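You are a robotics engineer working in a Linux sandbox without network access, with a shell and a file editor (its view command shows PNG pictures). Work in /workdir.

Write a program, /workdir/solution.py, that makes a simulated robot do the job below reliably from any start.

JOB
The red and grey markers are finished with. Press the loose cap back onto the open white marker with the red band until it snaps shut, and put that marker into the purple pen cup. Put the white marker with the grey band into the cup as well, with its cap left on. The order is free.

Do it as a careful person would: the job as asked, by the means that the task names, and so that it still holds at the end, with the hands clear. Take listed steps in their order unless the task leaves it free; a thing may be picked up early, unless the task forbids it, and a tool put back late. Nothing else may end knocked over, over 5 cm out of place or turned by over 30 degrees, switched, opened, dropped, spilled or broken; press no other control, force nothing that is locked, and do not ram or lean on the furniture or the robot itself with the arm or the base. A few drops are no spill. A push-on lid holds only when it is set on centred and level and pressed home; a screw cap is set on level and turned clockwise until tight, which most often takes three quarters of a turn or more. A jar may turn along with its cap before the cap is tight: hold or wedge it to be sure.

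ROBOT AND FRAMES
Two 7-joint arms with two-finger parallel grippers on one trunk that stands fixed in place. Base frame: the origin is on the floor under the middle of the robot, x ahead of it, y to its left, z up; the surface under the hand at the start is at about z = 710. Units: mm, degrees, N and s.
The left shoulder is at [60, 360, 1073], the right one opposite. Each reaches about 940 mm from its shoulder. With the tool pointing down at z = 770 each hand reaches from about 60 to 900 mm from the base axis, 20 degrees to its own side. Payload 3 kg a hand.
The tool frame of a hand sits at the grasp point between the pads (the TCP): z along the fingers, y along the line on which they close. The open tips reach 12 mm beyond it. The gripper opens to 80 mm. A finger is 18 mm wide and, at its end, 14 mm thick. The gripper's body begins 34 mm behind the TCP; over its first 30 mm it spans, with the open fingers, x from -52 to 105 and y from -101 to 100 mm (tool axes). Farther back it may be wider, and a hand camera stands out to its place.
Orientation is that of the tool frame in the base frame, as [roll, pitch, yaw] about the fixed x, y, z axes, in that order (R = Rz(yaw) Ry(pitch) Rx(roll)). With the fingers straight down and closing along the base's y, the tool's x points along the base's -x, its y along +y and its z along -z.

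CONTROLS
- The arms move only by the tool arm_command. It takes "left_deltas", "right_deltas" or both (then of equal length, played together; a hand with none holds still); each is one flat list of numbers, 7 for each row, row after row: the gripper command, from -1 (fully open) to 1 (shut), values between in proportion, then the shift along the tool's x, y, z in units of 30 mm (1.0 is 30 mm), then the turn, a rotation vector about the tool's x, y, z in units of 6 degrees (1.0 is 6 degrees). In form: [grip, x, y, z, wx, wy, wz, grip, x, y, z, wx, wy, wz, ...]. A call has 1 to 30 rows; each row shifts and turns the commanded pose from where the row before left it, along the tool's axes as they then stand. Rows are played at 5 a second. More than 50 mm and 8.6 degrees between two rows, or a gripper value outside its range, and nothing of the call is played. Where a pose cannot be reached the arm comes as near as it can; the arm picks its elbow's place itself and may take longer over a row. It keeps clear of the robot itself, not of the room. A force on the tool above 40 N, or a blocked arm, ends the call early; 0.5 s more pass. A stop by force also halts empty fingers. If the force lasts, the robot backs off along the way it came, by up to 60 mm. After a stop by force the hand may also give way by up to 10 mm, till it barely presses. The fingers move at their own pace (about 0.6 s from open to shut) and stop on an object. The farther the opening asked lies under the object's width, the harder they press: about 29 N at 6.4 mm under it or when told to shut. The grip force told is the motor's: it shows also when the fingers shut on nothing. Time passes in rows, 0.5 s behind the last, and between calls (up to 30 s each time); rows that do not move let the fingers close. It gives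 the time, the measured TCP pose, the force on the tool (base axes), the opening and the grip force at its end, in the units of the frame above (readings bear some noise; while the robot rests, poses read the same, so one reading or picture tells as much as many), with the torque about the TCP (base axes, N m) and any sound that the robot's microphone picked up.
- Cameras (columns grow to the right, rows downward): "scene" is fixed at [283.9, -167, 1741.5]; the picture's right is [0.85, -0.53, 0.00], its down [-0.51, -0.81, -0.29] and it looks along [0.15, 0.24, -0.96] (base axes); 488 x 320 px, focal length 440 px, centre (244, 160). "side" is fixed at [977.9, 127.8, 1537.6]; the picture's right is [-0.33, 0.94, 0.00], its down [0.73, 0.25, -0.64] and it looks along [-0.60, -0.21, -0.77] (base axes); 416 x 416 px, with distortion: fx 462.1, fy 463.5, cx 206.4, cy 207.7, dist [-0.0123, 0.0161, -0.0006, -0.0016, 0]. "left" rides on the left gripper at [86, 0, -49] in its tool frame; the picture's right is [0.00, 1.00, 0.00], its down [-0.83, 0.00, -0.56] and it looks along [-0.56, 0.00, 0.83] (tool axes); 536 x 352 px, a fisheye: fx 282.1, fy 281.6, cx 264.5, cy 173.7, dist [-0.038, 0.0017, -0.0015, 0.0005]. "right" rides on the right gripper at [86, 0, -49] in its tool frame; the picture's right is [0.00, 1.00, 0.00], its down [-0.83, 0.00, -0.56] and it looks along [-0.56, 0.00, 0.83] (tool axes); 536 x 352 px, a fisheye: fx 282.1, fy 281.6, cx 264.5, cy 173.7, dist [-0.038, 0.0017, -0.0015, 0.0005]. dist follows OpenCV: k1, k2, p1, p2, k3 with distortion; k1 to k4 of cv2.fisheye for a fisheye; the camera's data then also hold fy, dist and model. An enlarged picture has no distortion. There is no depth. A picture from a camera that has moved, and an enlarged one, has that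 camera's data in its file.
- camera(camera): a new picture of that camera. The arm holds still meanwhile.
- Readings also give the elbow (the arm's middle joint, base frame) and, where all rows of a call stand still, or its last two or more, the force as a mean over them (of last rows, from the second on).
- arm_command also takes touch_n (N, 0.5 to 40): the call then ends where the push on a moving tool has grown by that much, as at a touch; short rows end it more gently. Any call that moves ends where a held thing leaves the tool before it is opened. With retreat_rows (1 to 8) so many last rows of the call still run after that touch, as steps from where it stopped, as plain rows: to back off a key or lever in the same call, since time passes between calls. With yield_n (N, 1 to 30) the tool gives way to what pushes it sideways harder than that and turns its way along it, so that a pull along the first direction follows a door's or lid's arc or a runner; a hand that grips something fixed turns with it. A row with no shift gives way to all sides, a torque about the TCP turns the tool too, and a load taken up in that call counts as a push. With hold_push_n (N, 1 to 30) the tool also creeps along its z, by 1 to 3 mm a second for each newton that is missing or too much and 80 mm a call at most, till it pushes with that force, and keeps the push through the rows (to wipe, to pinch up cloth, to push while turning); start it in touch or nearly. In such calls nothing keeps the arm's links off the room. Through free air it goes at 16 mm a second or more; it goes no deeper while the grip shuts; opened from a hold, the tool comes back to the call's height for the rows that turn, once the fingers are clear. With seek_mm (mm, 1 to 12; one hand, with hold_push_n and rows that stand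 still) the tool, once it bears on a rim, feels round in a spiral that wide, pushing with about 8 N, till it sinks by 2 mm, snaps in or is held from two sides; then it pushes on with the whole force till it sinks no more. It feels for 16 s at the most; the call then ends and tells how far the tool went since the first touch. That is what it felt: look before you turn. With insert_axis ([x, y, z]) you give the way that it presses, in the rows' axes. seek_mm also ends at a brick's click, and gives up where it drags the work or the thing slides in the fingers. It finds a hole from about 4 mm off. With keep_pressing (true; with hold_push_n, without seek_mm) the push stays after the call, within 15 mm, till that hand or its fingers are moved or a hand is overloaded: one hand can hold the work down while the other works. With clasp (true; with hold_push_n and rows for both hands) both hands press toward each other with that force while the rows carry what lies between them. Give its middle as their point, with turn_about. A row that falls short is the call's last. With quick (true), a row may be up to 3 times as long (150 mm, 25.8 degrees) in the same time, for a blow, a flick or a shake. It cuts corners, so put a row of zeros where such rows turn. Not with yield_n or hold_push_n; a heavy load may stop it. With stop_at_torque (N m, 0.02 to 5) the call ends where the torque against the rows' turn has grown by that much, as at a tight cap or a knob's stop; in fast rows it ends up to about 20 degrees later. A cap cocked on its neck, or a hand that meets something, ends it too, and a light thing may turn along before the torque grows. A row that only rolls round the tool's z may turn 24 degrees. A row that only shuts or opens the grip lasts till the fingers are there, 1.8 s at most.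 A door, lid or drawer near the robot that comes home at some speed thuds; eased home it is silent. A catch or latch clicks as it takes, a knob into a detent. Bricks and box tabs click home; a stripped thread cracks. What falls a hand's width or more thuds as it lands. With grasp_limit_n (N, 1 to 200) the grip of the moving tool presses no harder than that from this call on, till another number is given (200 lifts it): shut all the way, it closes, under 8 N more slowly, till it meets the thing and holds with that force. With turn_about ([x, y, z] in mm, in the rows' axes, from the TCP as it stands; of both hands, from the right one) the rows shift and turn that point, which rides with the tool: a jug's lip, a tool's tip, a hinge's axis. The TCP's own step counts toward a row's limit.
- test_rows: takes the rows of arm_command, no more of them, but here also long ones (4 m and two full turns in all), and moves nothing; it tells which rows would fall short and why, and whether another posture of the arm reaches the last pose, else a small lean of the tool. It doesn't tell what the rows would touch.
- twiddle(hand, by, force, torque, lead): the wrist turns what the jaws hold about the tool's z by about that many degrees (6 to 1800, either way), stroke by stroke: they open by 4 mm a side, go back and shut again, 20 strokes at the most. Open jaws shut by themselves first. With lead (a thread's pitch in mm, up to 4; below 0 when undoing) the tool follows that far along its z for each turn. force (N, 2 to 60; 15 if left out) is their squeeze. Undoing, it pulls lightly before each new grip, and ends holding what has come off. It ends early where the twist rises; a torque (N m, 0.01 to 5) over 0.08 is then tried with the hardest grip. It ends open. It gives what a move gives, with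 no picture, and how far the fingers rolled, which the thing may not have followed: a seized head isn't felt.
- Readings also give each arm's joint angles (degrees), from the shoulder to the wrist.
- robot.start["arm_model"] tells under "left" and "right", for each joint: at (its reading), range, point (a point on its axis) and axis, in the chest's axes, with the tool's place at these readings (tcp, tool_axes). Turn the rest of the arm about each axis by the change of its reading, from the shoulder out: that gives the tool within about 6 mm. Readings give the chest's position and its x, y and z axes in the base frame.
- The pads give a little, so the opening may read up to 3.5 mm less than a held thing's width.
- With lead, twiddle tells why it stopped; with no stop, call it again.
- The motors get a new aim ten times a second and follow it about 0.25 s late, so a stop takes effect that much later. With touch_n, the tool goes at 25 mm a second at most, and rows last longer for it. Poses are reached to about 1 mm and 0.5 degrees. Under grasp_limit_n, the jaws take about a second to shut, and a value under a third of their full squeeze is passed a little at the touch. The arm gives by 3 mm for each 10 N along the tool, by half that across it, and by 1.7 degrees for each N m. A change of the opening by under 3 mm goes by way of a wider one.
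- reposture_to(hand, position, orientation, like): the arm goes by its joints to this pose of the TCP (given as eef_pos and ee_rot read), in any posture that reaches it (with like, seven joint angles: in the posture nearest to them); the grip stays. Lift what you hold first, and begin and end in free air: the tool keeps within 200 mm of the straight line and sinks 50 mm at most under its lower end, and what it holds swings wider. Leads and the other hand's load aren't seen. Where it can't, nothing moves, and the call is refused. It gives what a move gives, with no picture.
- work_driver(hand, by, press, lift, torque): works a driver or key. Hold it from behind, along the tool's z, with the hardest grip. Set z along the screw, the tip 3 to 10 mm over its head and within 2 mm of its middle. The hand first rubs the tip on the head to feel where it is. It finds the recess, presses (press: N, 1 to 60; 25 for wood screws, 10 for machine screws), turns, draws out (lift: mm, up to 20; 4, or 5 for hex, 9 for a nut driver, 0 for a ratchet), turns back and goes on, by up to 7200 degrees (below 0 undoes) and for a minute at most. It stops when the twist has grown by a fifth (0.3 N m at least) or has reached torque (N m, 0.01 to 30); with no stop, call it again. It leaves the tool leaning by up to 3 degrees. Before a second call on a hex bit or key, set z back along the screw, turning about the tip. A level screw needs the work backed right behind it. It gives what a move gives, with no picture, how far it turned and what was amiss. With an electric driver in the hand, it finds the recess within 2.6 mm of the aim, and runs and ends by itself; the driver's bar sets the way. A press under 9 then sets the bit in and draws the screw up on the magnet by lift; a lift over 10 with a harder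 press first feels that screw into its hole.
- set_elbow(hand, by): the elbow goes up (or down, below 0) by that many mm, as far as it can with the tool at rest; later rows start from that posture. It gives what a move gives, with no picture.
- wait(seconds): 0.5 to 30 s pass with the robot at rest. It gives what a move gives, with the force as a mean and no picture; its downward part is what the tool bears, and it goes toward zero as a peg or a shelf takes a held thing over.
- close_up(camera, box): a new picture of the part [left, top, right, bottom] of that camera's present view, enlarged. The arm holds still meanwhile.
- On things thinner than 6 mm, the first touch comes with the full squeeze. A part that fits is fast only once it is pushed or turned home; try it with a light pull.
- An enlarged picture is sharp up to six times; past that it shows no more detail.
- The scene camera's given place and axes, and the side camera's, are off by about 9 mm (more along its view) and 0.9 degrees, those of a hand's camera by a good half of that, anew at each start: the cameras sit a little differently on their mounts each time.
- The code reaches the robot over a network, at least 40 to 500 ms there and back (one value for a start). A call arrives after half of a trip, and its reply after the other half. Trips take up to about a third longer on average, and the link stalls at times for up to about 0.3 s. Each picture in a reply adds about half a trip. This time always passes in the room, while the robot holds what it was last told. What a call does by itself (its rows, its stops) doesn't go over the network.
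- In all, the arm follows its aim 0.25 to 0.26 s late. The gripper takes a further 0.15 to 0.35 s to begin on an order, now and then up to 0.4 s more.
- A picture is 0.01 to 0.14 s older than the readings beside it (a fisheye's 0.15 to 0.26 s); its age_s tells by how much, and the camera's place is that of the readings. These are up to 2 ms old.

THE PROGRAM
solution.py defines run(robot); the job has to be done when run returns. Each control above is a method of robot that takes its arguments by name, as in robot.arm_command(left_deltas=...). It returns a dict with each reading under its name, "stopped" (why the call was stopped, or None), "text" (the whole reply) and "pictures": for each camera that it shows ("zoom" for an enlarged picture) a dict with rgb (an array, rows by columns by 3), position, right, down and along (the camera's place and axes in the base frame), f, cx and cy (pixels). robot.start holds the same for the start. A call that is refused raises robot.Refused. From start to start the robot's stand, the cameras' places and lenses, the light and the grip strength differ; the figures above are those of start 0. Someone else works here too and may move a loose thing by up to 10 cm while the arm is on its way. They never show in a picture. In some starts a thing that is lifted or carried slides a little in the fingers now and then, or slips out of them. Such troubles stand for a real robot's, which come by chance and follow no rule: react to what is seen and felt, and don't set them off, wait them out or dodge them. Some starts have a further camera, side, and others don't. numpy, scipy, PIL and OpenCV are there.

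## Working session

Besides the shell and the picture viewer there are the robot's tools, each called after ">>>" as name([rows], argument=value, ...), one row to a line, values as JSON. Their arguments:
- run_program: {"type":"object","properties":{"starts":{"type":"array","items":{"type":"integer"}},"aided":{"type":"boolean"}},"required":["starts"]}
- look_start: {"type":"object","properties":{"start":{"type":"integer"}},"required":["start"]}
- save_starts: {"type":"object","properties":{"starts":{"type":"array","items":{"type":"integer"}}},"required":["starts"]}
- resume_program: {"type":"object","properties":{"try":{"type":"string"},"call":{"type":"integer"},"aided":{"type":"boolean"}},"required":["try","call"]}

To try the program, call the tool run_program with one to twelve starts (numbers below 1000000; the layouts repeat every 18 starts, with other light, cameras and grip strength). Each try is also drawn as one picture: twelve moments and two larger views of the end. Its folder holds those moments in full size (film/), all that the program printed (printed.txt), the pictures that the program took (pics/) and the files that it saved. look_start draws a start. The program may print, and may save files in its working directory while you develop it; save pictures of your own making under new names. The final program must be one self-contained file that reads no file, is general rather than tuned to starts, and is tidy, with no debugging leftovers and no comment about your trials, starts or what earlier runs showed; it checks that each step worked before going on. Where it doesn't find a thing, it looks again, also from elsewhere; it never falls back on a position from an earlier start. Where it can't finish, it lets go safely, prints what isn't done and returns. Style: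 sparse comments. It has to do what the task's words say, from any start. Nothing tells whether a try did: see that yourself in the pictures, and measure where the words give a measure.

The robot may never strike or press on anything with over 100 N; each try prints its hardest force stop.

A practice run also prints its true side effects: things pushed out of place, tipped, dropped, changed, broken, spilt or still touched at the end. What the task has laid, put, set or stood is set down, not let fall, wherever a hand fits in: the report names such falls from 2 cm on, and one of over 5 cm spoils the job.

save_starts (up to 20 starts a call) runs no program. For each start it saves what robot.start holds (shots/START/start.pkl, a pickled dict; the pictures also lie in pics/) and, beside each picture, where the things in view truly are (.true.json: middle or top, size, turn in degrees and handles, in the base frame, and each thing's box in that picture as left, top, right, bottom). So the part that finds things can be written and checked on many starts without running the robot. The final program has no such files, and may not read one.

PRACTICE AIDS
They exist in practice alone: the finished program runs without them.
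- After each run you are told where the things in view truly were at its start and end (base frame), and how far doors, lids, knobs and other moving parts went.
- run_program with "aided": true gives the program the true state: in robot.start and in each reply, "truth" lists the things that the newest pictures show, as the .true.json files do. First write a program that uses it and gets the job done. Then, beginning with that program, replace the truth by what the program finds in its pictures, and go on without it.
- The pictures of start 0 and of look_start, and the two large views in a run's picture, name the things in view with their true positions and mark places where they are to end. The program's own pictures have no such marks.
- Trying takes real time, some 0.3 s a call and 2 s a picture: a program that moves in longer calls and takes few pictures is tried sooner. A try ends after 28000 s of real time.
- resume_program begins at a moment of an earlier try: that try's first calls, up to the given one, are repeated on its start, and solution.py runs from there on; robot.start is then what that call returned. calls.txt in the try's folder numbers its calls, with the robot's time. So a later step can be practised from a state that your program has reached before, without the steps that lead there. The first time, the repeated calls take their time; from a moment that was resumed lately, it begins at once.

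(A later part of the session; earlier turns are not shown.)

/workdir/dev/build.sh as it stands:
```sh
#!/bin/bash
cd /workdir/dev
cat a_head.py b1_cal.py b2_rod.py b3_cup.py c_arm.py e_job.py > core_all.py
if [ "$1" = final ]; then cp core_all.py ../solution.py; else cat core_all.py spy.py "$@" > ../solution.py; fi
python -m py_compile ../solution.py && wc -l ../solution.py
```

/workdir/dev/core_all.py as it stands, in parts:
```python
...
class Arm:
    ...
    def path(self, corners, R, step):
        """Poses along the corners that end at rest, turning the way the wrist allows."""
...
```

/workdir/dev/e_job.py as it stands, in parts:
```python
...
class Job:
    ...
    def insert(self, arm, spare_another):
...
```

```bash
cd /workdir; ls; ls runs 2>/dev/null | tail -8; cat dev/spy.py; cat dev/lg.sh
```

```text
__pycache__
dev
pics
runs
shots
solution.py
start0
v
026_start55
026_start56
027_start57
027_start58
027_start59
027_start60
027_start61
027_start62


import pickle as _pk, sys as _sys, time as _time
class Spy:
    def __init__(self, robot):
        self._r = robot; self.start = robot.start; self.Refused = robot.Refused
        self.shots = []; self.f = open('log.txt', 'w'); self.n = 0; self.st = dict(robot.start); self.T = {}
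    def log(self, *a):
        print(*a, file=self.f); self.f.flush()
    def save(self):
        _pk.dump(self.shots, open('shots.pkl', 'wb'))
    def __getattr__(self, name):
        fn = getattr(self._r, name)
        def call(**kw):
            rep = fn(**kw); self.n += 1; self.st.update(rep); st = self.st
            fr = _sys._getframe(1); stack = []
            while fr and len(stack) < 7:
                if fr.f_code.co_name not in ('play', 'call', '<listcomp>', '<module>', '<genexpr>', 'persist', 'run', '_run_code', 'go', 'w', '_run_module_as_main'): stack.append(fr.f_code.co_name)
                fr = fr.f_back
            tag = '<'.join(stack[:4])
            h = kw.get('camera') or kw.get('hand') or ('left' if 'left_deltas' in kw else 'right' if 'right_deltas' in kw else None)
            extra = [l for l in rep['text'].split('\n') if not l.startswith(('left_', 'right_', 'time', 'chest', 'left joints', 'right joints', 'stops so', 'taken')) and 'times; it has' not in l]
            line = f"{self.n} {st['time']:.0f}s {tag}"
            if h in ('left', 'right'):
                line += f" {h[0]} {np.round(st[h + '_eef_pos']).astype(int).tolist()} w{st[h + '_width']}"
                if name == 'arm_command': line += f" F{st[h + '_force']} j{np.round(st[h + '_joint angles']).astype(int).tolist()}"
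            self.log(line.replace(', ', ','), *[e[:170] for e in extra])
            poses = {a: (np.array(st[a + '_eef_pos']), Rotation.from_euler('xyz', st[a + '_ee_rot'], degrees=True).as_matrix(), st[a + '_width']) for a in ('left', 'right')}
            for c, p in rep.get('pictures', {}).items():
                self.shots.append(dict(p, rgb=np.array(p['rgb']), tag=tag, cam=h, n=self.n, truth=rep.get('truth'), poses=poses, table=_J[0].table if _J else 710, cup=_J[0].cup if _J else None, mount=[a.mount for a in _J[0].arms if a.name == h][0] if _J else None))
            if rep.get('pictures'):
                self.T = {t['name']: np.array(t['centre'], float) for t in rep.get('truth') or []}
            return rep
        return call

_J, _S = [], []
def _r(v, k=1): return np.round(v, k).tolist()
def _wrap(name, show):
    fn = globals()[name]
    def w(*a, **k):
        t = _time.process_time(); out = fn(*a, **k)
        if _sys._getframe(1).f_code.co_name not in ('find_rods', 'stands_in_cup'):
            _S[0].log(f'    {name}', show(out, *a).replace(', ', ','), f'{_time.process_time() - t:.1f}s' * (_time.process_time() - t > 1))
        return out
    globals()[name] = w
def _rod(r, *a):
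    t = _S[0].T.get({'cap': 'red marker cap', 'grey': 'grey marker'}.get(r.kind, 'red marker'))
    return f'{r.kind} {r.score:.2f} {_r(r.middle, 0)} {_r(r.axis, 2)}' + (f' err{_r(r.middle - t)}' if t is not None else '') + (f' moved{_r(r.middle - a[1].middle)} {np.degrees(np.linalg.norm(swing(r.axis, a[1].axis))):.1f}d' if len(a) > 1 and isinstance(a[1], Rod) else '')
_wrap('refine', _rod); _wrap('stands_in_cup', _rod)
_wrap('find_rods', lambda o, *a: ' | '.join(f'{r.score:.2f} {_r(r.middle[:2], 0)}' for r in o[:4]))
_wrap('mouth_error', lambda o, *a: f'{_r(o)}')
_wrap('fit_cup', lambda o, *a: f'{_r(o[0])} {o[1]:.2f}')
_wrap('best_channel', lambda o, *a: f'{_r(o[0][:2])} {_r(o[1][:2])}')
_wrap('fit_mounts', lambda o, *a: 'NONE' if o is None else f'{_r(o[0][:, :3])} {o[1]:.1f}')
def _init(self, *a):
    Exception.__init__(self, *a); _S[0].log('  SETBACK', *a)
Setback.__init__ = _init
_ji = Job.__init__
def _jinit(self, robot): _ji(self, robot); _J[:] = [self]
Job.__init__ = _jinit
_run = run
def run(robot):
    robot = Spy(robot); _S[:] = [robot]
    try: globals().get('dev', _run)(robot)
    except Exception as e:
        import traceback; robot.log(traceback.format_exc()); print('EXC', e)
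    robot.save()
#!/bin/bash
# lg.sh run from-pattern : compact log
sed -e 's/ F\[[^]]*\]//' -e 's/<_run_module_as_main//' -e 's/stopped in row \([0-9]*\) ([a-z]* hand): the force on the tool changed.*/TOUCH \1/' -e 's/hardest press of base.*//' /workdir/runs/$1/log.txt | awk "/${2:-travel}/{p=1} p" | grep -v "${3:-close_up<\|look_at<survey\|settle\|picture<}" | cut -c1-${4:-180}
```

```bash
cd /workdir/runs; for d in 027_*; do echo "== $d"; grep -h "mouth_error\|SETBACK\|snap" $d/log.txt | cut -c1-220 | sed -e 's/ F\[[^]]*\]//' -e 's/ j\[[^]]*\]//'; tail -1 $d/log.txt | cut -c1-60; done
```

```text
== 027_start57
    mouth_error [-0.9,0.3,-0.4] 
82 137s press_cap<cap_marker l [602,-185,830] w11.6 the left tool went since the first touch: [0.5, -3.9, -2.1] heard: snap stopped in row 5 (left hand): it sank and bears again, or
170 302s travel<park<finish l [478,519,1002] w79.8 F[0.9,0.4
== 027_start58
  SETBACK the open red marker is no longer where it was
    mouth_error [1.0,0.3,-0.4] 
95 191s press_cap<cap_marker l [600,-236,834] w11.3 the left tool went since the first touch: [0.5, -3.6, -2.9] heard: snap stopped in row 5 (left hand): it sank and bears again, or 
181 377s travel<park<finish l [480,521,1003] w79.9 F[0.4,0.0
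== 027_start59
    mouth_error [-0.4,1.5,-1.6] 
88 149s press_cap<cap_marker l [601,-236,835] w11.4 the left tool went since the first touch: [0.8, -3.9, -2.9] heard: snap stopped in row 5 (left hand): it sank and bears again, or
172 306s travel<park<finish l [481,520,1001] w79.3 F[0.3,-0.
== 027_start60
    mouth_error [0.3,0.7,-0.7] 
85 174s press_cap<cap_marker l [601,-186,834] w11.8 the left tool went since the first touch: [0.4, -3.6, -2.9] heard: snap stopped in row 5 (left hand): it sank and bears again, o
170 355s travel<park<finish l [480,521,999] w79.7 F[0.3,-0.3
== 027_start61
    mouth_error [0.7,0.0,-0.0] 
83 141s press_cap<cap_marker l [601,-238,833] w11.4 the left tool went since the first touch: [0.9, -3.5, -2.8] heard: snap stopped in row 5 (left hand): it sank and bears again, or
173 312s travel<park<finish l [478,520,999] w79.9 F[-0.3,-0.
== 027_start62
  SETBACK the open red marker is no longer where it was
    mouth_error [-0.2,0.5,-0.5] 
96 154s press_cap<cap_marker l [601,-238,832] w11.6 the left tool went since the first touch: [-1.0, -2.4, -2.5] heard: snap stopped in row 5 (left hand): it sank and bears again, o
182 318s travel<park<finish l [478,520,1000] w79.9 F[0.3,0.3
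```

```bash
cd /workdir/dev && ./build.sh final && cp ../solution.py final_v1.py && grep -n "open(\|pickle\|truth\|print(" ../solution.py; awk 'length>120' ../solution.py | wc -l; python -m pyflakes ../solution.py 2>&1 | head
```

```text
1110 ../solution.py
1110:            print(f'Not done: {task}; {trouble}.')
0
python3.13: No module named pyflakes
```

>>> run_program(starts=[63,64,65,66,67,68])

```text
start 63: the program ran to its end; ended at 379 s after 190 calls; force stops 0; side effects: none; picture: runs/028_start63/film.png
truly, at the start (base frame, mm): red marker middle [681.0, -131.0, 716.0], turned -127.0 degrees; pen cup middle [432.0, 111.0, 759.0], turned -90.0 degrees; grey marker middle [330.0, -34.0, 716.0], turned -92.0 degrees; lilac marker cap middle [465.0, 131.0, 820.0], turned -154.0 degrees; mint green marker cap middle [451.0, 123.0, 823.0], turned -139.0 degrees; pine green marker cap middle [463.0, 90.0, 826.0], turned 106.0 degrees; salmon marker cap middle [451.0, 80.0, 829.0], turned 79.0 degrees; light blue marker cap middle [397.0, 117.0, 831.0], turned 27.0 degrees; yellow marker cap middle [438.0, 72.0, 825.0], turned 84.0 degrees; turquoise marker cap middle [423.0, 74.0, 825.0], turned 101.0 degrees; orchid pink marker cap middle [403.0, 87.0, 819.0], turned 62.0 degrees; pine green marker middle [456.0, 109.0, 775.0], turned 106.0 degrees; salmon marker middle [455.0, 94.0, 777.0], turned 79.0 degrees; lilac marker middle [443.0, 118.0, 772.0], turned -154.0 degrees; yellow marker middle [442.0, 93.0, 775.0], turned 84.0 degrees; mint green marker middle [435.0, 107.0, 774.0], turned -139.0 degrees
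truly, at the end (base frame, mm): red marker middle [448.0, 128.0, 777.0], turned -94.0 degrees; pen cup middle [434.0, 107.0, 759.0], turned -89.0 degrees; grey marker middle [420.0, 131.0, 778.0], turned -60.0 degrees; red marker cap middle [455.0, 139.0, 830.0], turned -95.0 degrees; striped drawing middle [402.0, -227.0, 711.0]; grey marker cap middle [419.0, 132.0, 832.0], turned -60.0 degrees; lilac marker cap middle [468.0, 126.0, 820.0], turned -151.0 degrees; mint green marker cap middle [454.0, 118.0, 824.0], turned -139.0 degrees
truly, parts that move: table drawer slides from 0 (shut) to 300 (open) mm: 0 at the start, 0 to 0 on the way, 0 at the end

start 64: the program ran to its end; ended at 394 s after 211 calls; force stops 0; side effects: none; picture: runs/028_start64/film.png
truly, at the start (base frame, mm): red marker middle [681.0, -181.0, 716.0], turned -127.0 degrees; pen cup middle [432.0, 61.0, 759.0], turned -90.0 degrees; grey marker middle [330.0, -84.0, 716.0], turned -92.0 degrees; lilac marker cap middle [465.0, 81.0, 820.0], turned -154.0 degrees; mint green marker cap middle [451.0, 73.0, 823.0], turned -139.0 degrees; pine green marker cap middle [463.0, 41.0, 826.0], turned 106.0 degrees; salmon marker cap middle [451.0, 30.0, 829.0], turned 79.0 degrees; light blue marker cap middle [396.0, 67.0, 831.0], turned 27.0 degrees; yellow marker cap middle [438.0, 22.0, 825.0], turned 84.0 degrees; turquoise marker cap middle [423.0, 24.0, 825.0], turned 101.0 degrees; orchid pink marker cap middle [403.0, 37.0, 819.0], turned 62.0 degrees; pine green marker middle [456.0, 59.0, 775.0], turned 106.0 degrees; salmon marker middle [455.0, 44.0, 777.0], turned 79.0 degrees; lilac marker middle [443.0, 68.0, 772.0], turned -154.0 degrees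; yellow marker middle [442.0, 43.0, 775.0], turned 84.0 degrees; mint green marker middle [435.0, 57.0, 774.0], turned -139.0 degrees
truly, at the end (base frame, mm): red marker middle [439.0, 81.0, 777.0], turned -100.0 degrees; pen cup middle [430.0, 59.0, 759.0], turned -87.0 degrees; grey marker middle [417.0, 83.0, 778.0], turned -66.0 degrees; striped drawing middle [402.0, -277.0, 711.0]
truly, parts that move: table drawer slides from 0 (shut) to 300 (open) mm: 0 at the start, 0 to 0 on the way, 0 at the end

start 65: the program ran to its end; ended at 339 s after 169 calls; force stops 0; side effects: none; picture: runs/028_start65/film.png
truly, at the start (base frame, mm): red marker middle [681.0, -131.0, 716.0], turned -127.0 degrees; pen cup middle [432.0, 111.0, 759.0], turned -90.0 degrees; grey marker middle [330.0, -34.0, 716.0], turned -92.0 degrees; lilac marker cap middle [465.0, 131.0, 820.0], turned -154.0 degrees; mint green marker cap middle [451.0, 123.0, 823.0], turned -139.0 degrees; pine green marker cap middle [463.0, 90.0, 826.0], turned 106.0 degrees; salmon marker cap middle [451.0, 80.0, 829.0], turned 79.0 degrees; light blue marker cap middle [397.0, 117.0, 831.0], turned 27.0 degrees; yellow marker cap middle [438.0, 72.0, 825.0], turned 84.0 degrees; turquoise marker cap middle [423.0, 74.0, 825.0], turned 101.0 degrees; orchid pink marker cap middle [403.0, 87.0, 819.0], turned 62.0 degrees; pine green marker middle [456.0, 109.0, 775.0], turned 106.0 degrees; striped drawing middle [402.0, -227.0, 711.0]; salmon marker middle [455.0, 94.0, 777.0], turned 79.0 degrees; lilac marker middle [443.0, 118.0, 772.0], turned -154.0 degrees; yellow marker middle [442.0, 93.0, 775.0], turned 84.0 degrees
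truly, at the end (base frame, mm): red marker middle [443.0, 136.0, 778.0], turned -104.0 degrees; pen cup middle [432.0, 110.0, 759.0], turned -90.0 degrees; grey marker middle [418.0, 132.0, 778.0], turned -69.0 degrees; red marker cap middle [443.0, 145.0, 831.0], turned -104.0 degrees; striped drawing middle [402.0, -227.0, 711.0]; grey marker cap middle [418.0, 132.0, 832.0], turned -69.0 degrees; lilac marker cap middle [466.0, 130.0, 821.0], turned -157.0 degrees; mint green marker cap middle [452.0, 121.0, 823.0], turned -139.0 degrees
truly, parts that move: table drawer slides from 0 (shut) to 300 (open) mm: 0 at the start, 0 to 0 on the way, 0 at the end

start 66: the program ran to its end; ended at 374 s after 187 calls; force stops 0; side effects: none; picture: runs/028_start66/film.png
truly, at the start (base frame, mm): red marker middle [681.0, -181.0, 716.0], turned -127.0 degrees; pen cup middle [432.0, 61.0, 759.0], turned -90.0 degrees; grey marker middle [330.0, -84.0, 716.0], turned -92.0 degrees; lilac marker cap middle [465.0, 81.0, 820.0], turned -154.0 degrees; mint green marker cap middle [451.0, 73.0, 823.0], turned -139.0 degrees; pine green marker cap middle [463.0, 40.0, 826.0], turned 106.0 degrees; salmon marker cap middle [451.0, 30.0, 829.0], turned 79.0 degrees; light blue marker cap middle [396.0, 67.0, 831.0], turned 27.0 degrees; yellow marker cap middle [438.0, 22.0, 825.0], turned 84.0 degrees; turquoise marker cap middle [423.0, 24.0, 825.0], turned 101.0 degrees; orchid pink marker cap middle [403.0, 37.0, 819.0], turned 62.0 degrees; pine green marker middle [456.0, 59.0, 775.0], turned 106.0 degrees; lilac marker middle [443.0, 68.0, 772.0], turned -154.0 degrees; salmon marker middle [455.0, 44.0, 777.0], turned 79.0 degrees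; light blue marker middle [407.0, 73.0, 777.0], turned 27.0 degrees; mint green marker middle [435.0, 57.0, 774.0], turned -139.0 degrees
truly, at the end (base frame, mm): red marker middle [441.0, 85.0, 778.0], turned -101.0 degrees; pen cup middle [433.0, 59.0, 759.0], turned -90.0 degrees; grey marker middle [411.0, 76.0, 777.0], turned -59.0 degrees; striped drawing middle [402.0, -277.0, 711.0]

start 67: the program ran to its end; ended at 339 s after 177 calls; force stops 0; side effects: none; picture: runs/028_start67/film.png
truly, at the start (base frame, mm): red marker middle [681.0, -131.0, 716.0], turned -127.0 degrees; pen cup middle [432.0, 111.0, 759.0], turned -90.0 degrees; grey marker middle [330.0, -34.0, 716.0], turned -92.0 degrees; lilac marker cap middle [465.0, 131.0, 820.0], turned -154.0 degrees; mint green marker cap middle [451.0, 123.0, 823.0], turned -139.0 degrees; pine green marker cap middle [463.0, 90.0, 826.0], turned 106.0 degrees; salmon marker cap middle [451.0, 80.0, 829.0], turned 79.0 degrees; light blue marker cap middle [397.0, 117.0, 831.0], turned 27.0 degrees; yellow marker cap middle [438.0, 72.0, 825.0], turned 84.0 degrees; turquoise marker cap middle [423.0, 74.0, 825.0], turned 101.0 degrees; orchid pink marker cap middle [403.0, 87.0, 819.0], turned 62.0 degrees; pine green marker middle [456.0, 109.0, 775.0], turned 106.0 degrees; salmon marker middle [455.0, 94.0, 777.0], turned 79.0 degrees; lilac marker middle [443.0, 118.0, 772.0], turned -154.0 degrees; yellow marker middle [442.0, 93.0, 775.0], turned 84.0 degrees; mint green marker middle [435.0, 107.0, 774.0], turned -139.0 degrees
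truly, at the end (base frame, mm): red marker middle [439.0, 136.0, 778.0], turned -104.0 degrees; pen cup middle [433.0, 109.0, 759.0], turned -90.0 degrees; grey marker middle [417.0, 133.0, 778.0], turned -61.0 degrees; red marker cap middle [435.0, 146.0, 831.0], turned -104.0 degrees; striped drawing middle [402.0, -227.0, 711.0]; grey marker cap middle [416.0, 136.0, 832.0], turned -61.0 degrees; lilac marker cap middle [466.0, 130.0, 820.0], turned -154.0 degrees; mint green marker cap middle [452.0, 121.0, 823.0], turned -139.0 degrees
truly, parts that move: table drawer slides from 0 (shut) to 300 (open) mm: 0 at the start, 0 to 0 on the way, 0 at the end

start 68: the program ran to its end; ended at 306 s after 175 calls; force stops 0; side effects: none; picture: runs/028_start68/film.png
truly, at the start (base frame, mm): red marker middle [681.0, -181.0, 716.0], turned -127.0 degrees; pen cup middle [432.0, 61.0, 759.0], turned -90.0 degrees; grey marker middle [330.0, -84.0, 716.0], turned -92.0 degrees; lilac marker cap middle [465.0, 81.0, 820.0], turned -154.0 degrees; pine green marker cap middle [463.0, 40.0, 826.0], turned 106.0 degrees; mint green marker cap middle [451.0, 73.0, 823.0], turned -139.0 degrees; salmon marker cap middle [451.0, 30.0, 829.0], turned 79.0 degrees; yellow marker cap middle [438.0, 22.0, 825.0], turned 84.0 degrees; light blue marker cap middle [396.0, 67.0, 831.0], turned 27.0 degrees; turquoise marker cap middle [423.0, 24.0, 825.0], turned 101.0 degrees; orchid pink marker cap middle [403.0, 37.0, 819.0], turned 62.0 degrees; pine green marker middle [456.0, 59.0, 775.0], turned 106.0 degrees; salmon marker middle [455.0, 44.0, 777.0], turned 79.0 degrees; lilac marker middle [443.0, 68.0, 772.0], turned -154.0 degrees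; yellow marker middle [442.0, 43.0, 775.0], turned 84.0 degrees; mint green marker middle [435.0, 57.0, 774.0], turned -139.0 degrees
truly, at the end (base frame, mm): red marker middle [448.0, 81.0, 778.0], turned -103.0 degrees; pen cup middle [433.0, 59.0, 759.0], turned -90.0 degrees; grey marker middle [421.0, 87.0, 778.0], turned -72.0 degrees; striped drawing middle [402.0, -277.0, 711.0]
```

View /workdir/runs/028_start64/film.png

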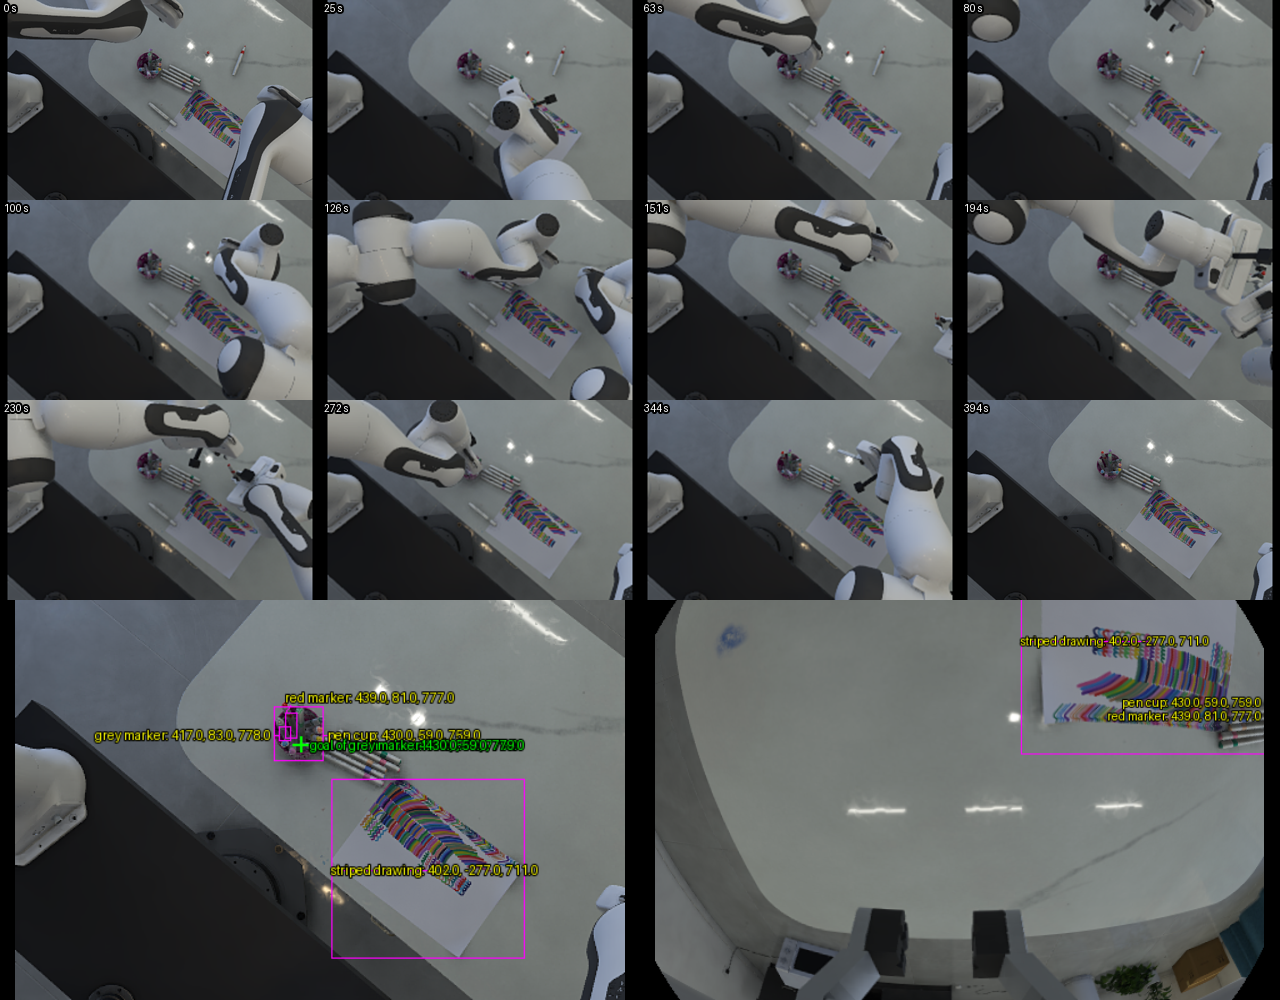

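```bash
cd /workdir/runs; for d in 028_*; do echo "== $d"; cat $d/printed.txt | head; done; ls 028_start64 028_start64/film; ls 028_start64/pics | tail -5; sed -n '70,110p' 028_start64/calls.txt | cut -c1-200
```

```text
== 028_start63
== 028_start64
== 028_start65
== 028_start66
== 028_start67
== 028_start68
028_start64:
calls.txt
film
film.png
pics
printed.txt
solution.py

028_start64/film:
00_0s.png
01_25s.png
02_63s.png
03_80s.png
04_100s.png
05_126s.png
06_151s.png
07_194s.png
08_230s.png
09_272s.png
10_344s.png
11_394s.png
242_zoom.png
244_zoom.json
244_zoom.png
246_zoom.json
246_zoom.png
70 119.9 s close_up
71 122.1 s arm_command
72 122.2 s close_up
73 123.9 s arm_command
74 125.2 s arm_command
75 126.4 s arm_command
76 127.7 s arm_command
77 129.3 s arm_command
78 130.9 s arm_command
79 132.3 s arm_command
80 134.2 s arm_command
81 139.4 s arm_command
82 141.9 s arm_command
83 143.1 s arm_command
84 145.6 s arm_command
85 148.0 s arm_command
86 150.5 s arm_command
87 152.9 s arm_command
88 153.0 s camera
89 153.6 s close_up
90 153.9 s close_up
91 154.3 s close_up
92 156.0 s arm_command
93 159.4 s arm_command
94 159.6 s close_up
95 161.7 s arm_command
96 161.9 s close_up
97 163.6 s arm_command
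98 164.8 s arm_command
99 166.5 s arm_command
100 168.3 s arm_command
101 169.6 s arm_command
102 171.4 s arm_command
103 173.5 s arm_command
104 176.9 s arm_command
105 183.5 s arm_command
106 186.2 s arm_command
107 186.3 s close_up
108 189.3 s arm_command
109 191.1 s arm_command
110 191.3 s close_up
```

```bash
cd /workdir/runs; for d in 028_*; do echo "$d cameras: $(grep -c ' camera' $d/calls.txt) : $(grep ' camera' $d/calls.txt | awk '{printf "%s(%ds) ", $1, $2}')"; done; ls 028_start64/pics | grep png | tr '\n' ' '; cat 028_start64/pics/246_zoom.json; cat /workdir/dev/mont.py
```

```text
028_start63 cameras: 11 : 3(6s) 41(90s) 47(97s) 49(100s) 52(106s) 58(113s) 60(116s) 70(135s) 131(253s) 138(270s) 140(273s) 
028_start64 cameras: 10 : 3(4s) 40(78s) 47(90s) 53(95s) 55(97s) 63(112s) 88(153s) 159(292s) 165(304s) 167(306s) 
028_start65 cameras: 8 : 3(5s) 40(85s) 48(99s) 50(102s) 59(119s) 116(225s) 122(238s) 124(240s) 
028_start66 cameras: 12 : 3(5s) 40(88s) 46(100s) 52(107s) 54(110s) 63(127s) 69(134s) 71(136s) 80(154s) 136(259s) 142(272s) 144(275s) 
028_start67 cameras: 11 : 3(5s) 40(82s) 48(96s) 50(99s) 53(104s) 59(111s) 61(113s) 69(129s) 124(228s) 130(240s) 132(243s) 
028_start68 cameras: 9 : 3(6s) 41(82s) 46(85s) 52(90s) 54(92s) 63(107s) 122(204s) 129(219s) 131(221s) 
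000_left.png 000_right.png 000_scene.png 000_side.png 003_left.png 007_zoom.png 010_zoom.png 012_zoom.png 015_zoom.png 020_zoom.png 022_zoom.png 025_zoom.png 027_zoom.png 031_zoom.png 033_zoom.png 035_zoom.png 038_zoom.png 040_zoom.png 042_zoom.png 044_zoom.png 047_zoom.png 049_left.png 050_zoom.png 051_zoom.png 052_zoom.png 058_right.png 059_zoom.png 060_zoom.png 061_zoom.png 065_right.png 067_right.png 078_left.png 079_zoom.png 080_zoom.png 081_zoom.png 086_zoom.png 088_zoom.png 108_left.png 109_zoom.png 110_zoom.png 111_zoom.png 115_zoom.png 117_zoom.png 130_zoom.png 133_zoom.png 149_zoom.png 158_zoom.png 163_zoom.png 173_zoom.png 175_zoom.png 177_zoom.png 179_zoom.png 181_zoom.png 183_zoom.png 186_zoom.png 188_zoom.png 190_left.png 191_zoom.png 192_zoom.png 193_zoom.png 197_left.png 199_left.png 209_zoom.png 216_zoom.png 221_zoom.png 231_zoom.png 233_zoom.png 235_zoom.png 237_zoom.png 239_zoom.png 242_zoom.png 244_zoom.png 246_zoom.png {"position": [428.3, 7.2, 1010.0], "right": [-0.0001, 1.0, 0.0012], "down": [1.0, 0.0001, 0.0093], "along": [0.0093, 0.0012, -1.0], "f": 794.1, "cx": 68.6, "cy": 286.0, "age_s": 0.245}import sys, cv2, numpy as np
def mont(files, out, cols=3, w=None):
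    ims=[cv2.imread(f) if isinstance(f,str) else f for f in files]
    if w: ims=[cv2.resize(i,(w,int(i.shape[0]*w/i.shape[1])),interpolation=cv2.INTER_AREA if w<i.shape[1] else cv2.INTER_CUBIC) for i in ims]
    for f,i in zip(files,ims):
        if isinstance(f,str): cv2.putText(i,f.split('/')[-1],(3,14),0,0.45,(0,255,255),1)
    W=max(i.shape[1] for i in ims)
    rows=[]
    for k in range(0,len(ims),cols):
        g=ims[k:k+cols]; H=max(i.shape[0] for i in g)
        r=np.zeros((H,W*cols,3),np.uint8)
        for j,i in enumerate(g): r[:i.shape[0],j*W:j*W+i.shape[1]]=i
        rows.append(r)
    cv2.imwrite(out,np.vstack(rows))
if __name__=='__main__':
    mont(sys.argv[4:],sys.argv[1],int(sys.argv[2]),int(sys.argv[3]))
```

```bash
cd /workdir/runs/028_start64/pics; python /workdir/dev/mont.py /workdir/v/a.png 5 250 049_left.png 058_right.png 059_zoom.png 065_right.png 078_left.png 079_zoom.png 086_zoom.png 088_zoom.png 108_left.png 109_zoom.png 110_zoom.png 115_zoom.png 117_zoom.png 130_zoom.png 133_zoom.png 149_zoom.png 158_zoom.png 231_zoom.png 239_zoom.png 246_zoom.png
```

```text
(no output)
```

View /workdir/v/a.png

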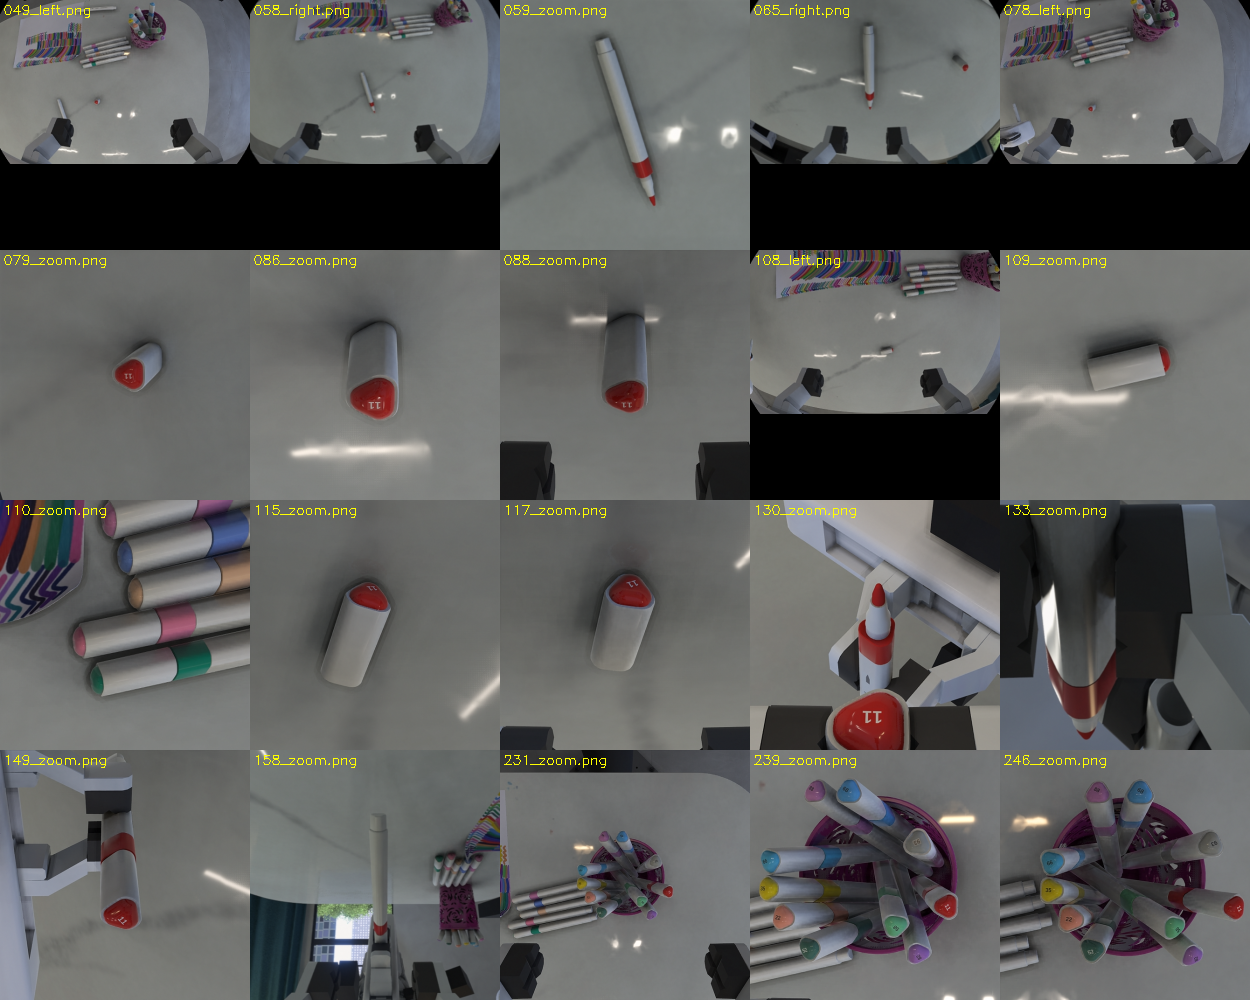

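```bash
cd /workdir/runs; cat > /workdir/dev/fin.py <<'E'
import sys, glob, os
sys.path.insert(0,'/workdir/dev')
from mont import mont
import cv2, numpy as np
rows=[]
for run in sys.argv[1:]:
    fs=sorted(glob.glob(f'/workdir/runs/{run}/pics/*.png'))
    wide=[f for f in fs if 'zoom' not in f and not os.path.basename(f).startswith(('000','003'))]
    ims=[]
    for f in wide+[fs[-1]]:
        im=cv2.imread(f); im=cv2.resize(im,(int(im.shape[1]*140/im.shape[0]),140),interpolation=cv2.INTER_AREA)
        pad=np.zeros((140,213,3),np.uint8); pad[:,:min(213,im.shape[1])]=im[:,:213]
        cv2.putText(pad,run[-2:]+':'+os.path.basename(f)[:-4],(3,12),0,0.42,(0,255,255),1); ims.append(pad)
    while len(ims)%6: ims.append(np.zeros((140,213,3),np.uint8))
    rows+=[np.hstack(ims[k:k+6]) for k in range(0,len(ims),6)]
cv2.imwrite('/workdir/v/a.png',np.vstack(rows))
E
python /workdir/dev/fin.py 028_start63 028_start66 028_start67 028_start68
```

```text
(no output)
```

View /workdir/v/a.png

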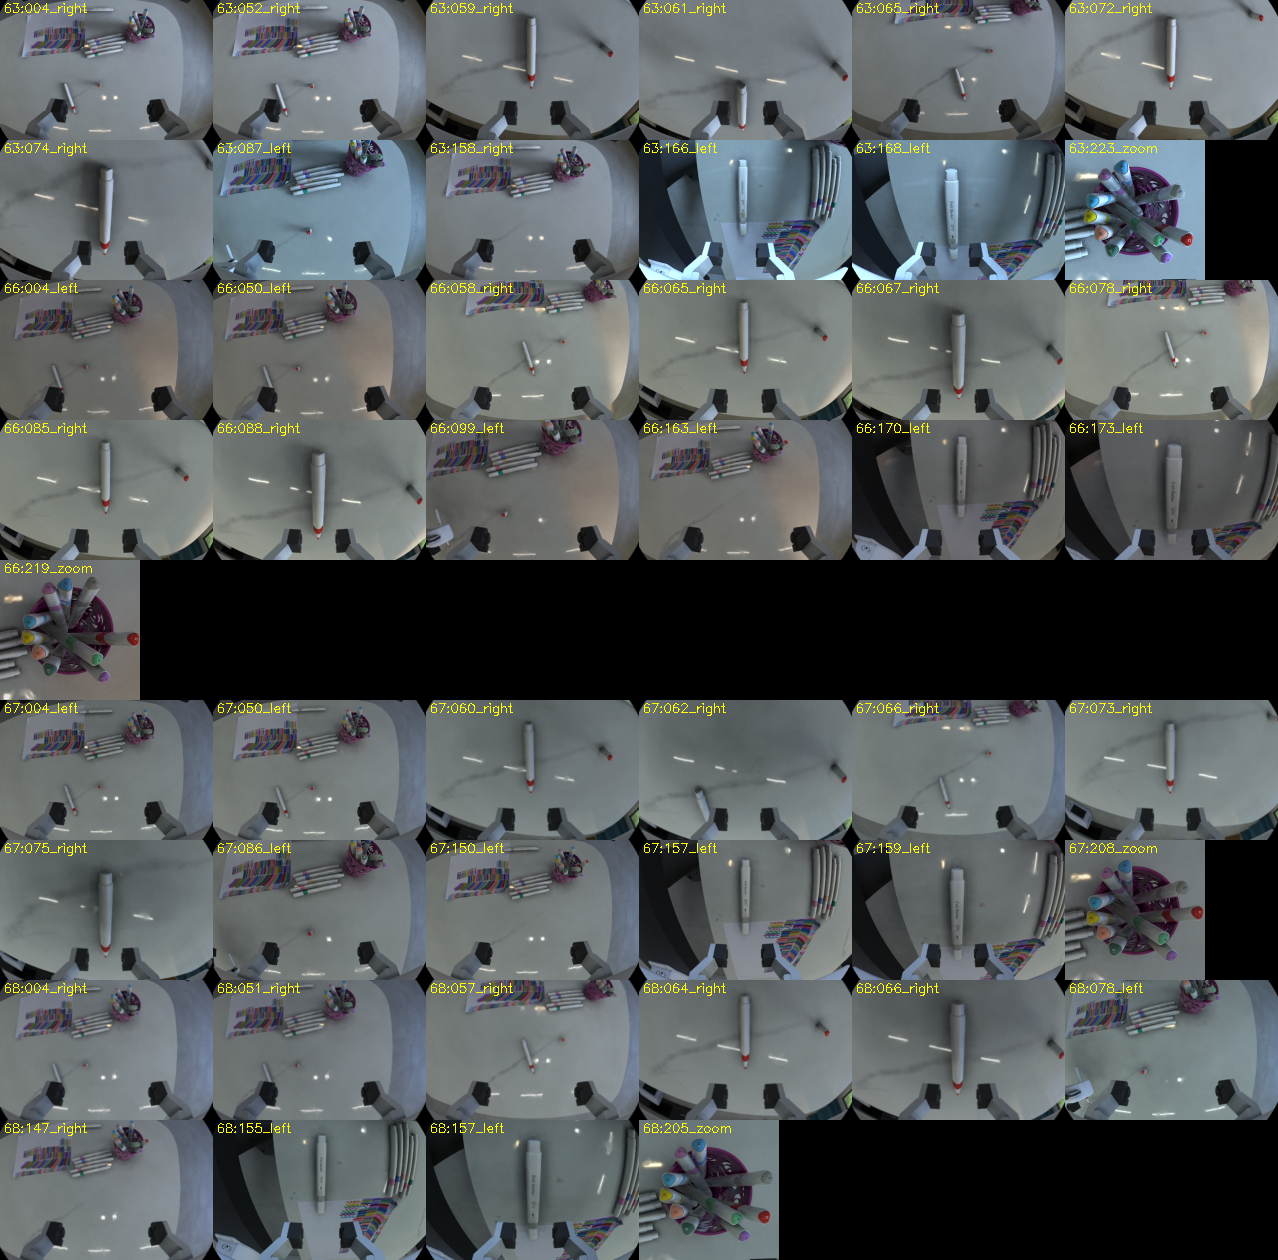

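>>> run_program(starts=[69,70,71,72,73,74])

```text
start 69: the program ran to its end; ended at 355 s after 174 calls; force stops 0; side effects: none; picture: runs/029_start69/film.png
truly, at the start (base frame, mm): red marker middle [681.0, -131.0, 716.0], turned -127.0 degrees; pen cup middle [432.0, 111.0, 759.0], turned -90.0 degrees; grey marker middle [330.0, -34.0, 716.0], turned -92.0 degrees; lilac marker cap middle [465.0, 131.0, 820.0], turned -154.0 degrees; mint green marker cap middle [451.0, 123.0, 823.0], turned -139.0 degrees; pine green marker cap middle [463.0, 90.0, 826.0], turned 106.0 degrees; salmon marker cap middle [451.0, 80.0, 829.0], turned 79.0 degrees; light blue marker cap middle [397.0, 117.0, 831.0], turned 27.0 degrees; yellow marker cap middle [438.0, 72.0, 825.0], turned 84.0 degrees; turquoise marker cap middle [423.0, 74.0, 825.0], turned 101.0 degrees; pine green marker middle [456.0, 109.0, 775.0], turned 106.0 degrees; orchid pink marker cap middle [403.0, 87.0, 819.0], turned 62.0 degrees; salmon marker middle [455.0, 94.0, 777.0], turned 79.0 degrees; lilac marker middle [443.0, 118.0, 772.0], turned -154.0 degrees; yellow marker middle [442.0, 93.0, 775.0], turned 84.0 degrees; mint green marker middle [435.0, 107.0, 774.0], turned -139.0 degrees
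truly, at the end (base frame, mm): red marker middle [448.0, 130.0, 778.0], turned -100.0 degrees; pen cup middle [433.0, 108.0, 759.0], turned -90.0 degrees; grey marker middle [418.0, 132.0, 778.0], turned -60.0 degrees; red marker cap middle [453.0, 140.0, 831.0], turned -100.0 degrees; striped drawing middle [402.0, -227.0, 711.0]; grey marker cap middle [417.0, 133.0, 832.0], turned -60.0 degrees; lilac marker cap middle [467.0, 129.0, 820.0], turned -153.0 degrees; mint green marker cap middle [453.0, 121.0, 823.0], turned -139.0 degrees
truly, parts that move: table drawer slides from 0 (shut) to 300 (open) mm: 0 at the start, 0 to 0 on the way, 0 at the end

start 70: the program ran to its end; ended at 355 s after 193 calls; force stops 0; side effects: none; picture: runs/029_start70/film.png
truly, at the start (base frame, mm): red marker middle [681.0, -181.0, 716.0], turned -127.0 degrees; pen cup middle [432.0, 61.0, 759.0], turned -90.0 degrees; grey marker middle [330.0, -84.0, 716.0], turned -92.0 degrees; lilac marker cap middle [465.0, 81.0, 820.0], turned -154.0 degrees; mint green marker cap middle [451.0, 73.0, 823.0], turned -139.0 degrees; pine green marker cap middle [463.0, 41.0, 826.0], turned 106.0 degrees; salmon marker cap middle [451.0, 30.0, 829.0], turned 79.0 degrees; yellow marker cap middle [438.0, 22.0, 825.0], turned 84.0 degrees; light blue marker cap middle [396.0, 67.0, 831.0], turned 27.0 degrees; turquoise marker cap middle [423.0, 24.0, 825.0], turned 101.0 degrees; orchid pink marker cap middle [403.0, 37.0, 819.0], turned 62.0 degrees; pine green marker middle [456.0, 59.0, 775.0], turned 106.0 degrees; salmon marker middle [455.0, 44.0, 777.0], turned 79.0 degrees; lilac marker middle [443.0, 68.0, 772.0], turned -154.0 degrees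; yellow marker middle [442.0, 43.0, 775.0], turned 84.0 degrees; mint green marker middle [435.0, 57.0, 774.0], turned -139.0 degrees
truly, at the end (base frame, mm): red marker middle [407.0, 72.0, 777.0], turned -52.0 degrees; pen cup middle [432.0, 60.0, 759.0], turned -90.0 degrees; grey marker middle [439.0, 88.0, 784.0], turned -115.0 degrees; striped drawing middle [402.0, -276.0, 711.0]
truly, parts that move: table drawer slides from 0 (shut) to 300 (open) mm: 0 at the start, 0 to 0 on the way, 0 at the end

start 71: the program ran to its end; ended at 334 s after 171 calls; force stops 0; side effects: none; picture: runs/029_start71/film.png
truly, at the start (base frame, mm): red marker middle [681.0, -181.0, 716.0], turned -127.0 degrees; pen cup middle [432.0, 61.0, 759.0], turned -90.0 degrees; grey marker middle [330.0, -84.0, 716.0], turned -92.0 degrees; lilac marker cap middle [465.0, 81.0, 820.0], turned -154.0 degrees; pine green marker cap middle [463.0, 41.0, 826.0], turned 106.0 degrees; mint green marker cap middle [451.0, 73.0, 823.0], turned -139.0 degrees; salmon marker cap middle [451.0, 30.0, 829.0], turned 79.0 degrees; yellow marker cap middle [438.0, 22.0, 825.0], turned 84.0 degrees; turquoise marker cap middle [423.0, 24.0, 825.0], turned 101.0 degrees; light blue marker cap middle [396.0, 67.0, 831.0], turned 27.0 degrees; orchid pink marker cap middle [403.0, 37.0, 819.0], turned 62.0 degrees; pine green marker middle [456.0, 59.0, 775.0], turned 106.0 degrees; salmon marker middle [455.0, 44.0, 777.0], turned 79.0 degrees; yellow marker middle [442.0, 43.0, 775.0], turned 84.0 degrees; lilac marker middle [443.0, 68.0, 772.0], turned -154.0 degrees; mint green marker middle [435.0, 57.0, 774.0], turned -139.0 degrees
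truly, at the end (base frame, mm): red marker middle [441.0, 85.0, 777.0], turned -87.0 degrees; pen cup middle [432.0, 60.0, 759.0], turned -90.0 degrees; grey marker middle [419.0, 83.0, 778.0], turned -65.0 degrees; striped drawing middle [402.0, -276.0, 711.0]
truly, parts that move: table drawer slides from 0 (shut) to 300 (open) mm: 0 at the start, 0 to 0 on the way, 0 at the end

start 72: the program ran to its end; ended at 360 s after 188 calls; force stops 0; side effects: none; picture: runs/029_start72/film.png
truly, at the start (base frame, mm): red marker middle [681.0, -81.0, 716.0], turned -127.0 degrees; pen cup middle [432.0, 161.0, 759.0], turned -90.0 degrees; grey marker middle [330.0, 16.0, 716.0], turned -92.0 degrees; lilac marker cap middle [465.0, 181.0, 820.0], turned -154.0 degrees; mint green marker cap middle [451.0, 173.0, 823.0], turned -139.0 degrees; pine green marker cap middle [463.0, 141.0, 826.0], turned 106.0 degrees; salmon marker cap middle [451.0, 130.0, 829.0], turned 79.0 degrees; light blue marker cap middle [396.0, 167.0, 831.0], turned 27.0 degrees; yellow marker cap middle [438.0, 122.0, 825.0], turned 84.0 degrees; turquoise marker cap middle [423.0, 124.0, 825.0], turned 101.0 degrees; pine green marker middle [456.0, 159.0, 775.0], turned 106.0 degrees; salmon marker middle [455.0, 144.0, 777.0], turned 79.0 degrees; orchid pink marker cap middle [403.0, 137.0, 819.0], turned 62.0 degrees; lilac marker middle [443.0, 168.0, 772.0], turned -154.0 degrees; yellow marker middle [442.0, 143.0, 775.0], turned 84.0 degrees; mint green marker middle [435.0, 157.0, 774.0], turned -139.0 degrees
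truly, at the end (base frame, mm): red marker middle [448.0, 179.0, 778.0], turned -106.0 degrees; pen cup middle [434.0, 158.0, 759.0], turned -91.0 degrees; grey marker middle [424.0, 184.0, 778.0], turned -70.0 degrees; red marker cap middle [448.0, 182.0, 832.0], turned -105.0 degrees; grey marker cap middle [423.0, 184.0, 832.0], turned -70.0 degrees; lilac marker cap middle [467.0, 178.0, 821.0], turned -165.0 degrees; mint green marker cap middle [452.0, 170.0, 823.0], turned -142.0 degrees; light blue marker cap middle [398.0, 146.0, 828.0], turned 8.0 degrees; pine green marker cap middle [463.0, 136.0, 828.0], turned 98.0 degrees; lilac marker middle [445.0, 164.0, 773.0], turned -165.0 degrees; orchid pink marker cap middle [403.0, 137.0, 819.0], turned 51.0 degrees; light blue marker middle [407.0, 161.0, 776.0], turned 8.0 degrees; salmon marker cap middle [450.0, 125.0, 828.0], turned 81.0 degrees; pine green marker middle [460.0, 153.0, 776.0], turned 98.0 degrees; orchid pink marker middle [420.0, 157.0, 772.0], turned 51.0 degrees; mint green marker middle [436.0, 154.0, 774.0], turned -142.0 degrees
truly, parts that move: table drawer slides from 0 (shut) to 300 (open) mm: 0 at the start, 0 to 0 on the way, 0 at the end

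start 73: the program ran to its end; ended at 379 s after 171 calls; force stops 0; side effects: none; picture: runs/029_start73/film.png
truly, at the start (base frame, mm): red marker middle [681.0, -131.0, 716.0], turned -127.0 degrees; pen cup middle [432.0, 111.0, 759.0], turned -90.0 degrees; grey marker middle [330.0, -34.0, 716.0], turned -92.0 degrees; lilac marker cap middle [465.0, 131.0, 820.0], turned -154.0 degrees; mint green marker cap middle [451.0, 123.0, 823.0], turned -139.0 degrees; pine green marker cap middle [463.0, 90.0, 826.0], turned 106.0 degrees; salmon marker cap middle [451.0, 80.0, 829.0], turned 79.0 degrees; yellow marker cap middle [438.0, 72.0, 825.0], turned 84.0 degrees; light blue marker cap middle [397.0, 117.0, 831.0], turned 27.0 degrees; turquoise marker cap middle [423.0, 74.0, 825.0], turned 101.0 degrees; pine green marker middle [456.0, 109.0, 775.0], turned 106.0 degrees; orchid pink marker cap middle [403.0, 87.0, 819.0], turned 62.0 degrees; salmon marker middle [455.0, 94.0, 777.0], turned 79.0 degrees; lilac marker middle [443.0, 118.0, 772.0], turned -154.0 degrees; yellow marker middle [442.0, 93.0, 775.0], turned 84.0 degrees; mint green marker middle [435.0, 107.0, 774.0], turned -139.0 degrees
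truly, at the end (base frame, mm): red marker middle [445.0, 132.0, 777.0], turned -95.0 degrees; pen cup middle [432.0, 110.0, 759.0], turned -90.0 degrees; grey marker middle [425.0, 135.0, 778.0], turned -65.0 degrees; red marker cap middle [451.0, 143.0, 830.0], turned -94.0 degrees; striped drawing middle [402.0, -227.0, 711.0]; grey marker cap middle [425.0, 135.0, 832.0], turned -65.0 degrees; lilac marker cap middle [465.0, 131.0, 820.0], turned -155.0 degrees; mint green marker cap middle [451.0, 122.0, 824.0], turned -139.0 degrees
truly, parts that move: table drawer slides from 0 (shut) to 300 (open) mm: 0 at the start, 0 to 0 on the way, 0 at the end

start 74: the program ran to its end; ended at 351 s after 172 calls; force stops 0; side effects: none; picture: runs/029_start74/film.png
truly, at the start (base frame, mm): red marker middle [681.0, -181.0, 716.0], turned -127.0 degrees; pen cup middle [432.0, 61.0, 759.0], turned -90.0 degrees; grey marker middle [330.0, -84.0, 716.0], turned -92.0 degrees; striped drawing middle [402.0, -277.0, 711.0]; lilac marker cap middle [465.0, 81.0, 820.0], turned -154.0 degrees; pine green marker cap middle [463.0, 40.0, 826.0], turned 106.0 degrees; mint green marker cap middle [451.0, 73.0, 823.0], turned -139.0 degrees; salmon marker cap middle [451.0, 30.0, 829.0], turned 79.0 degrees; yellow marker cap middle [438.0, 22.0, 825.0], turned 84.0 degrees; rose pink marker cap middle [503.0, -111.0, 716.0], turned 101.0 degrees; emerald green marker cap middle [517.0, -103.0, 716.0], turned 103.0 degrees; turquoise marker cap middle [423.0, 24.0, 825.0], turned 101.0 degrees; mauve marker cap middle [463.0, -105.0, 716.0], turned 148.0 degrees; light blue marker cap middle [396.0, 67.0, 831.0], turned 27.0 degrees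; cornflower blue marker cap middle [474.0, -98.0, 716.0], turned 31.0 degrees; peach marker cap middle [486.0, -92.0, 716.0], turned 103.0 degrees
truly, at the end (base frame, mm): red marker middle [412.0, 77.0, 778.0], turned -58.0 degrees; pen cup middle [433.0, 58.0, 759.0], turned -91.0 degrees; grey marker middle [440.0, 87.0, 778.0], turned -111.0 degrees; striped drawing middle [402.0, -277.0, 711.0]
truly, parts that move: table drawer slides from 0 (shut) to 300 (open) mm: 0 at the start, 0 to 0 on the way, 0 at the end
```

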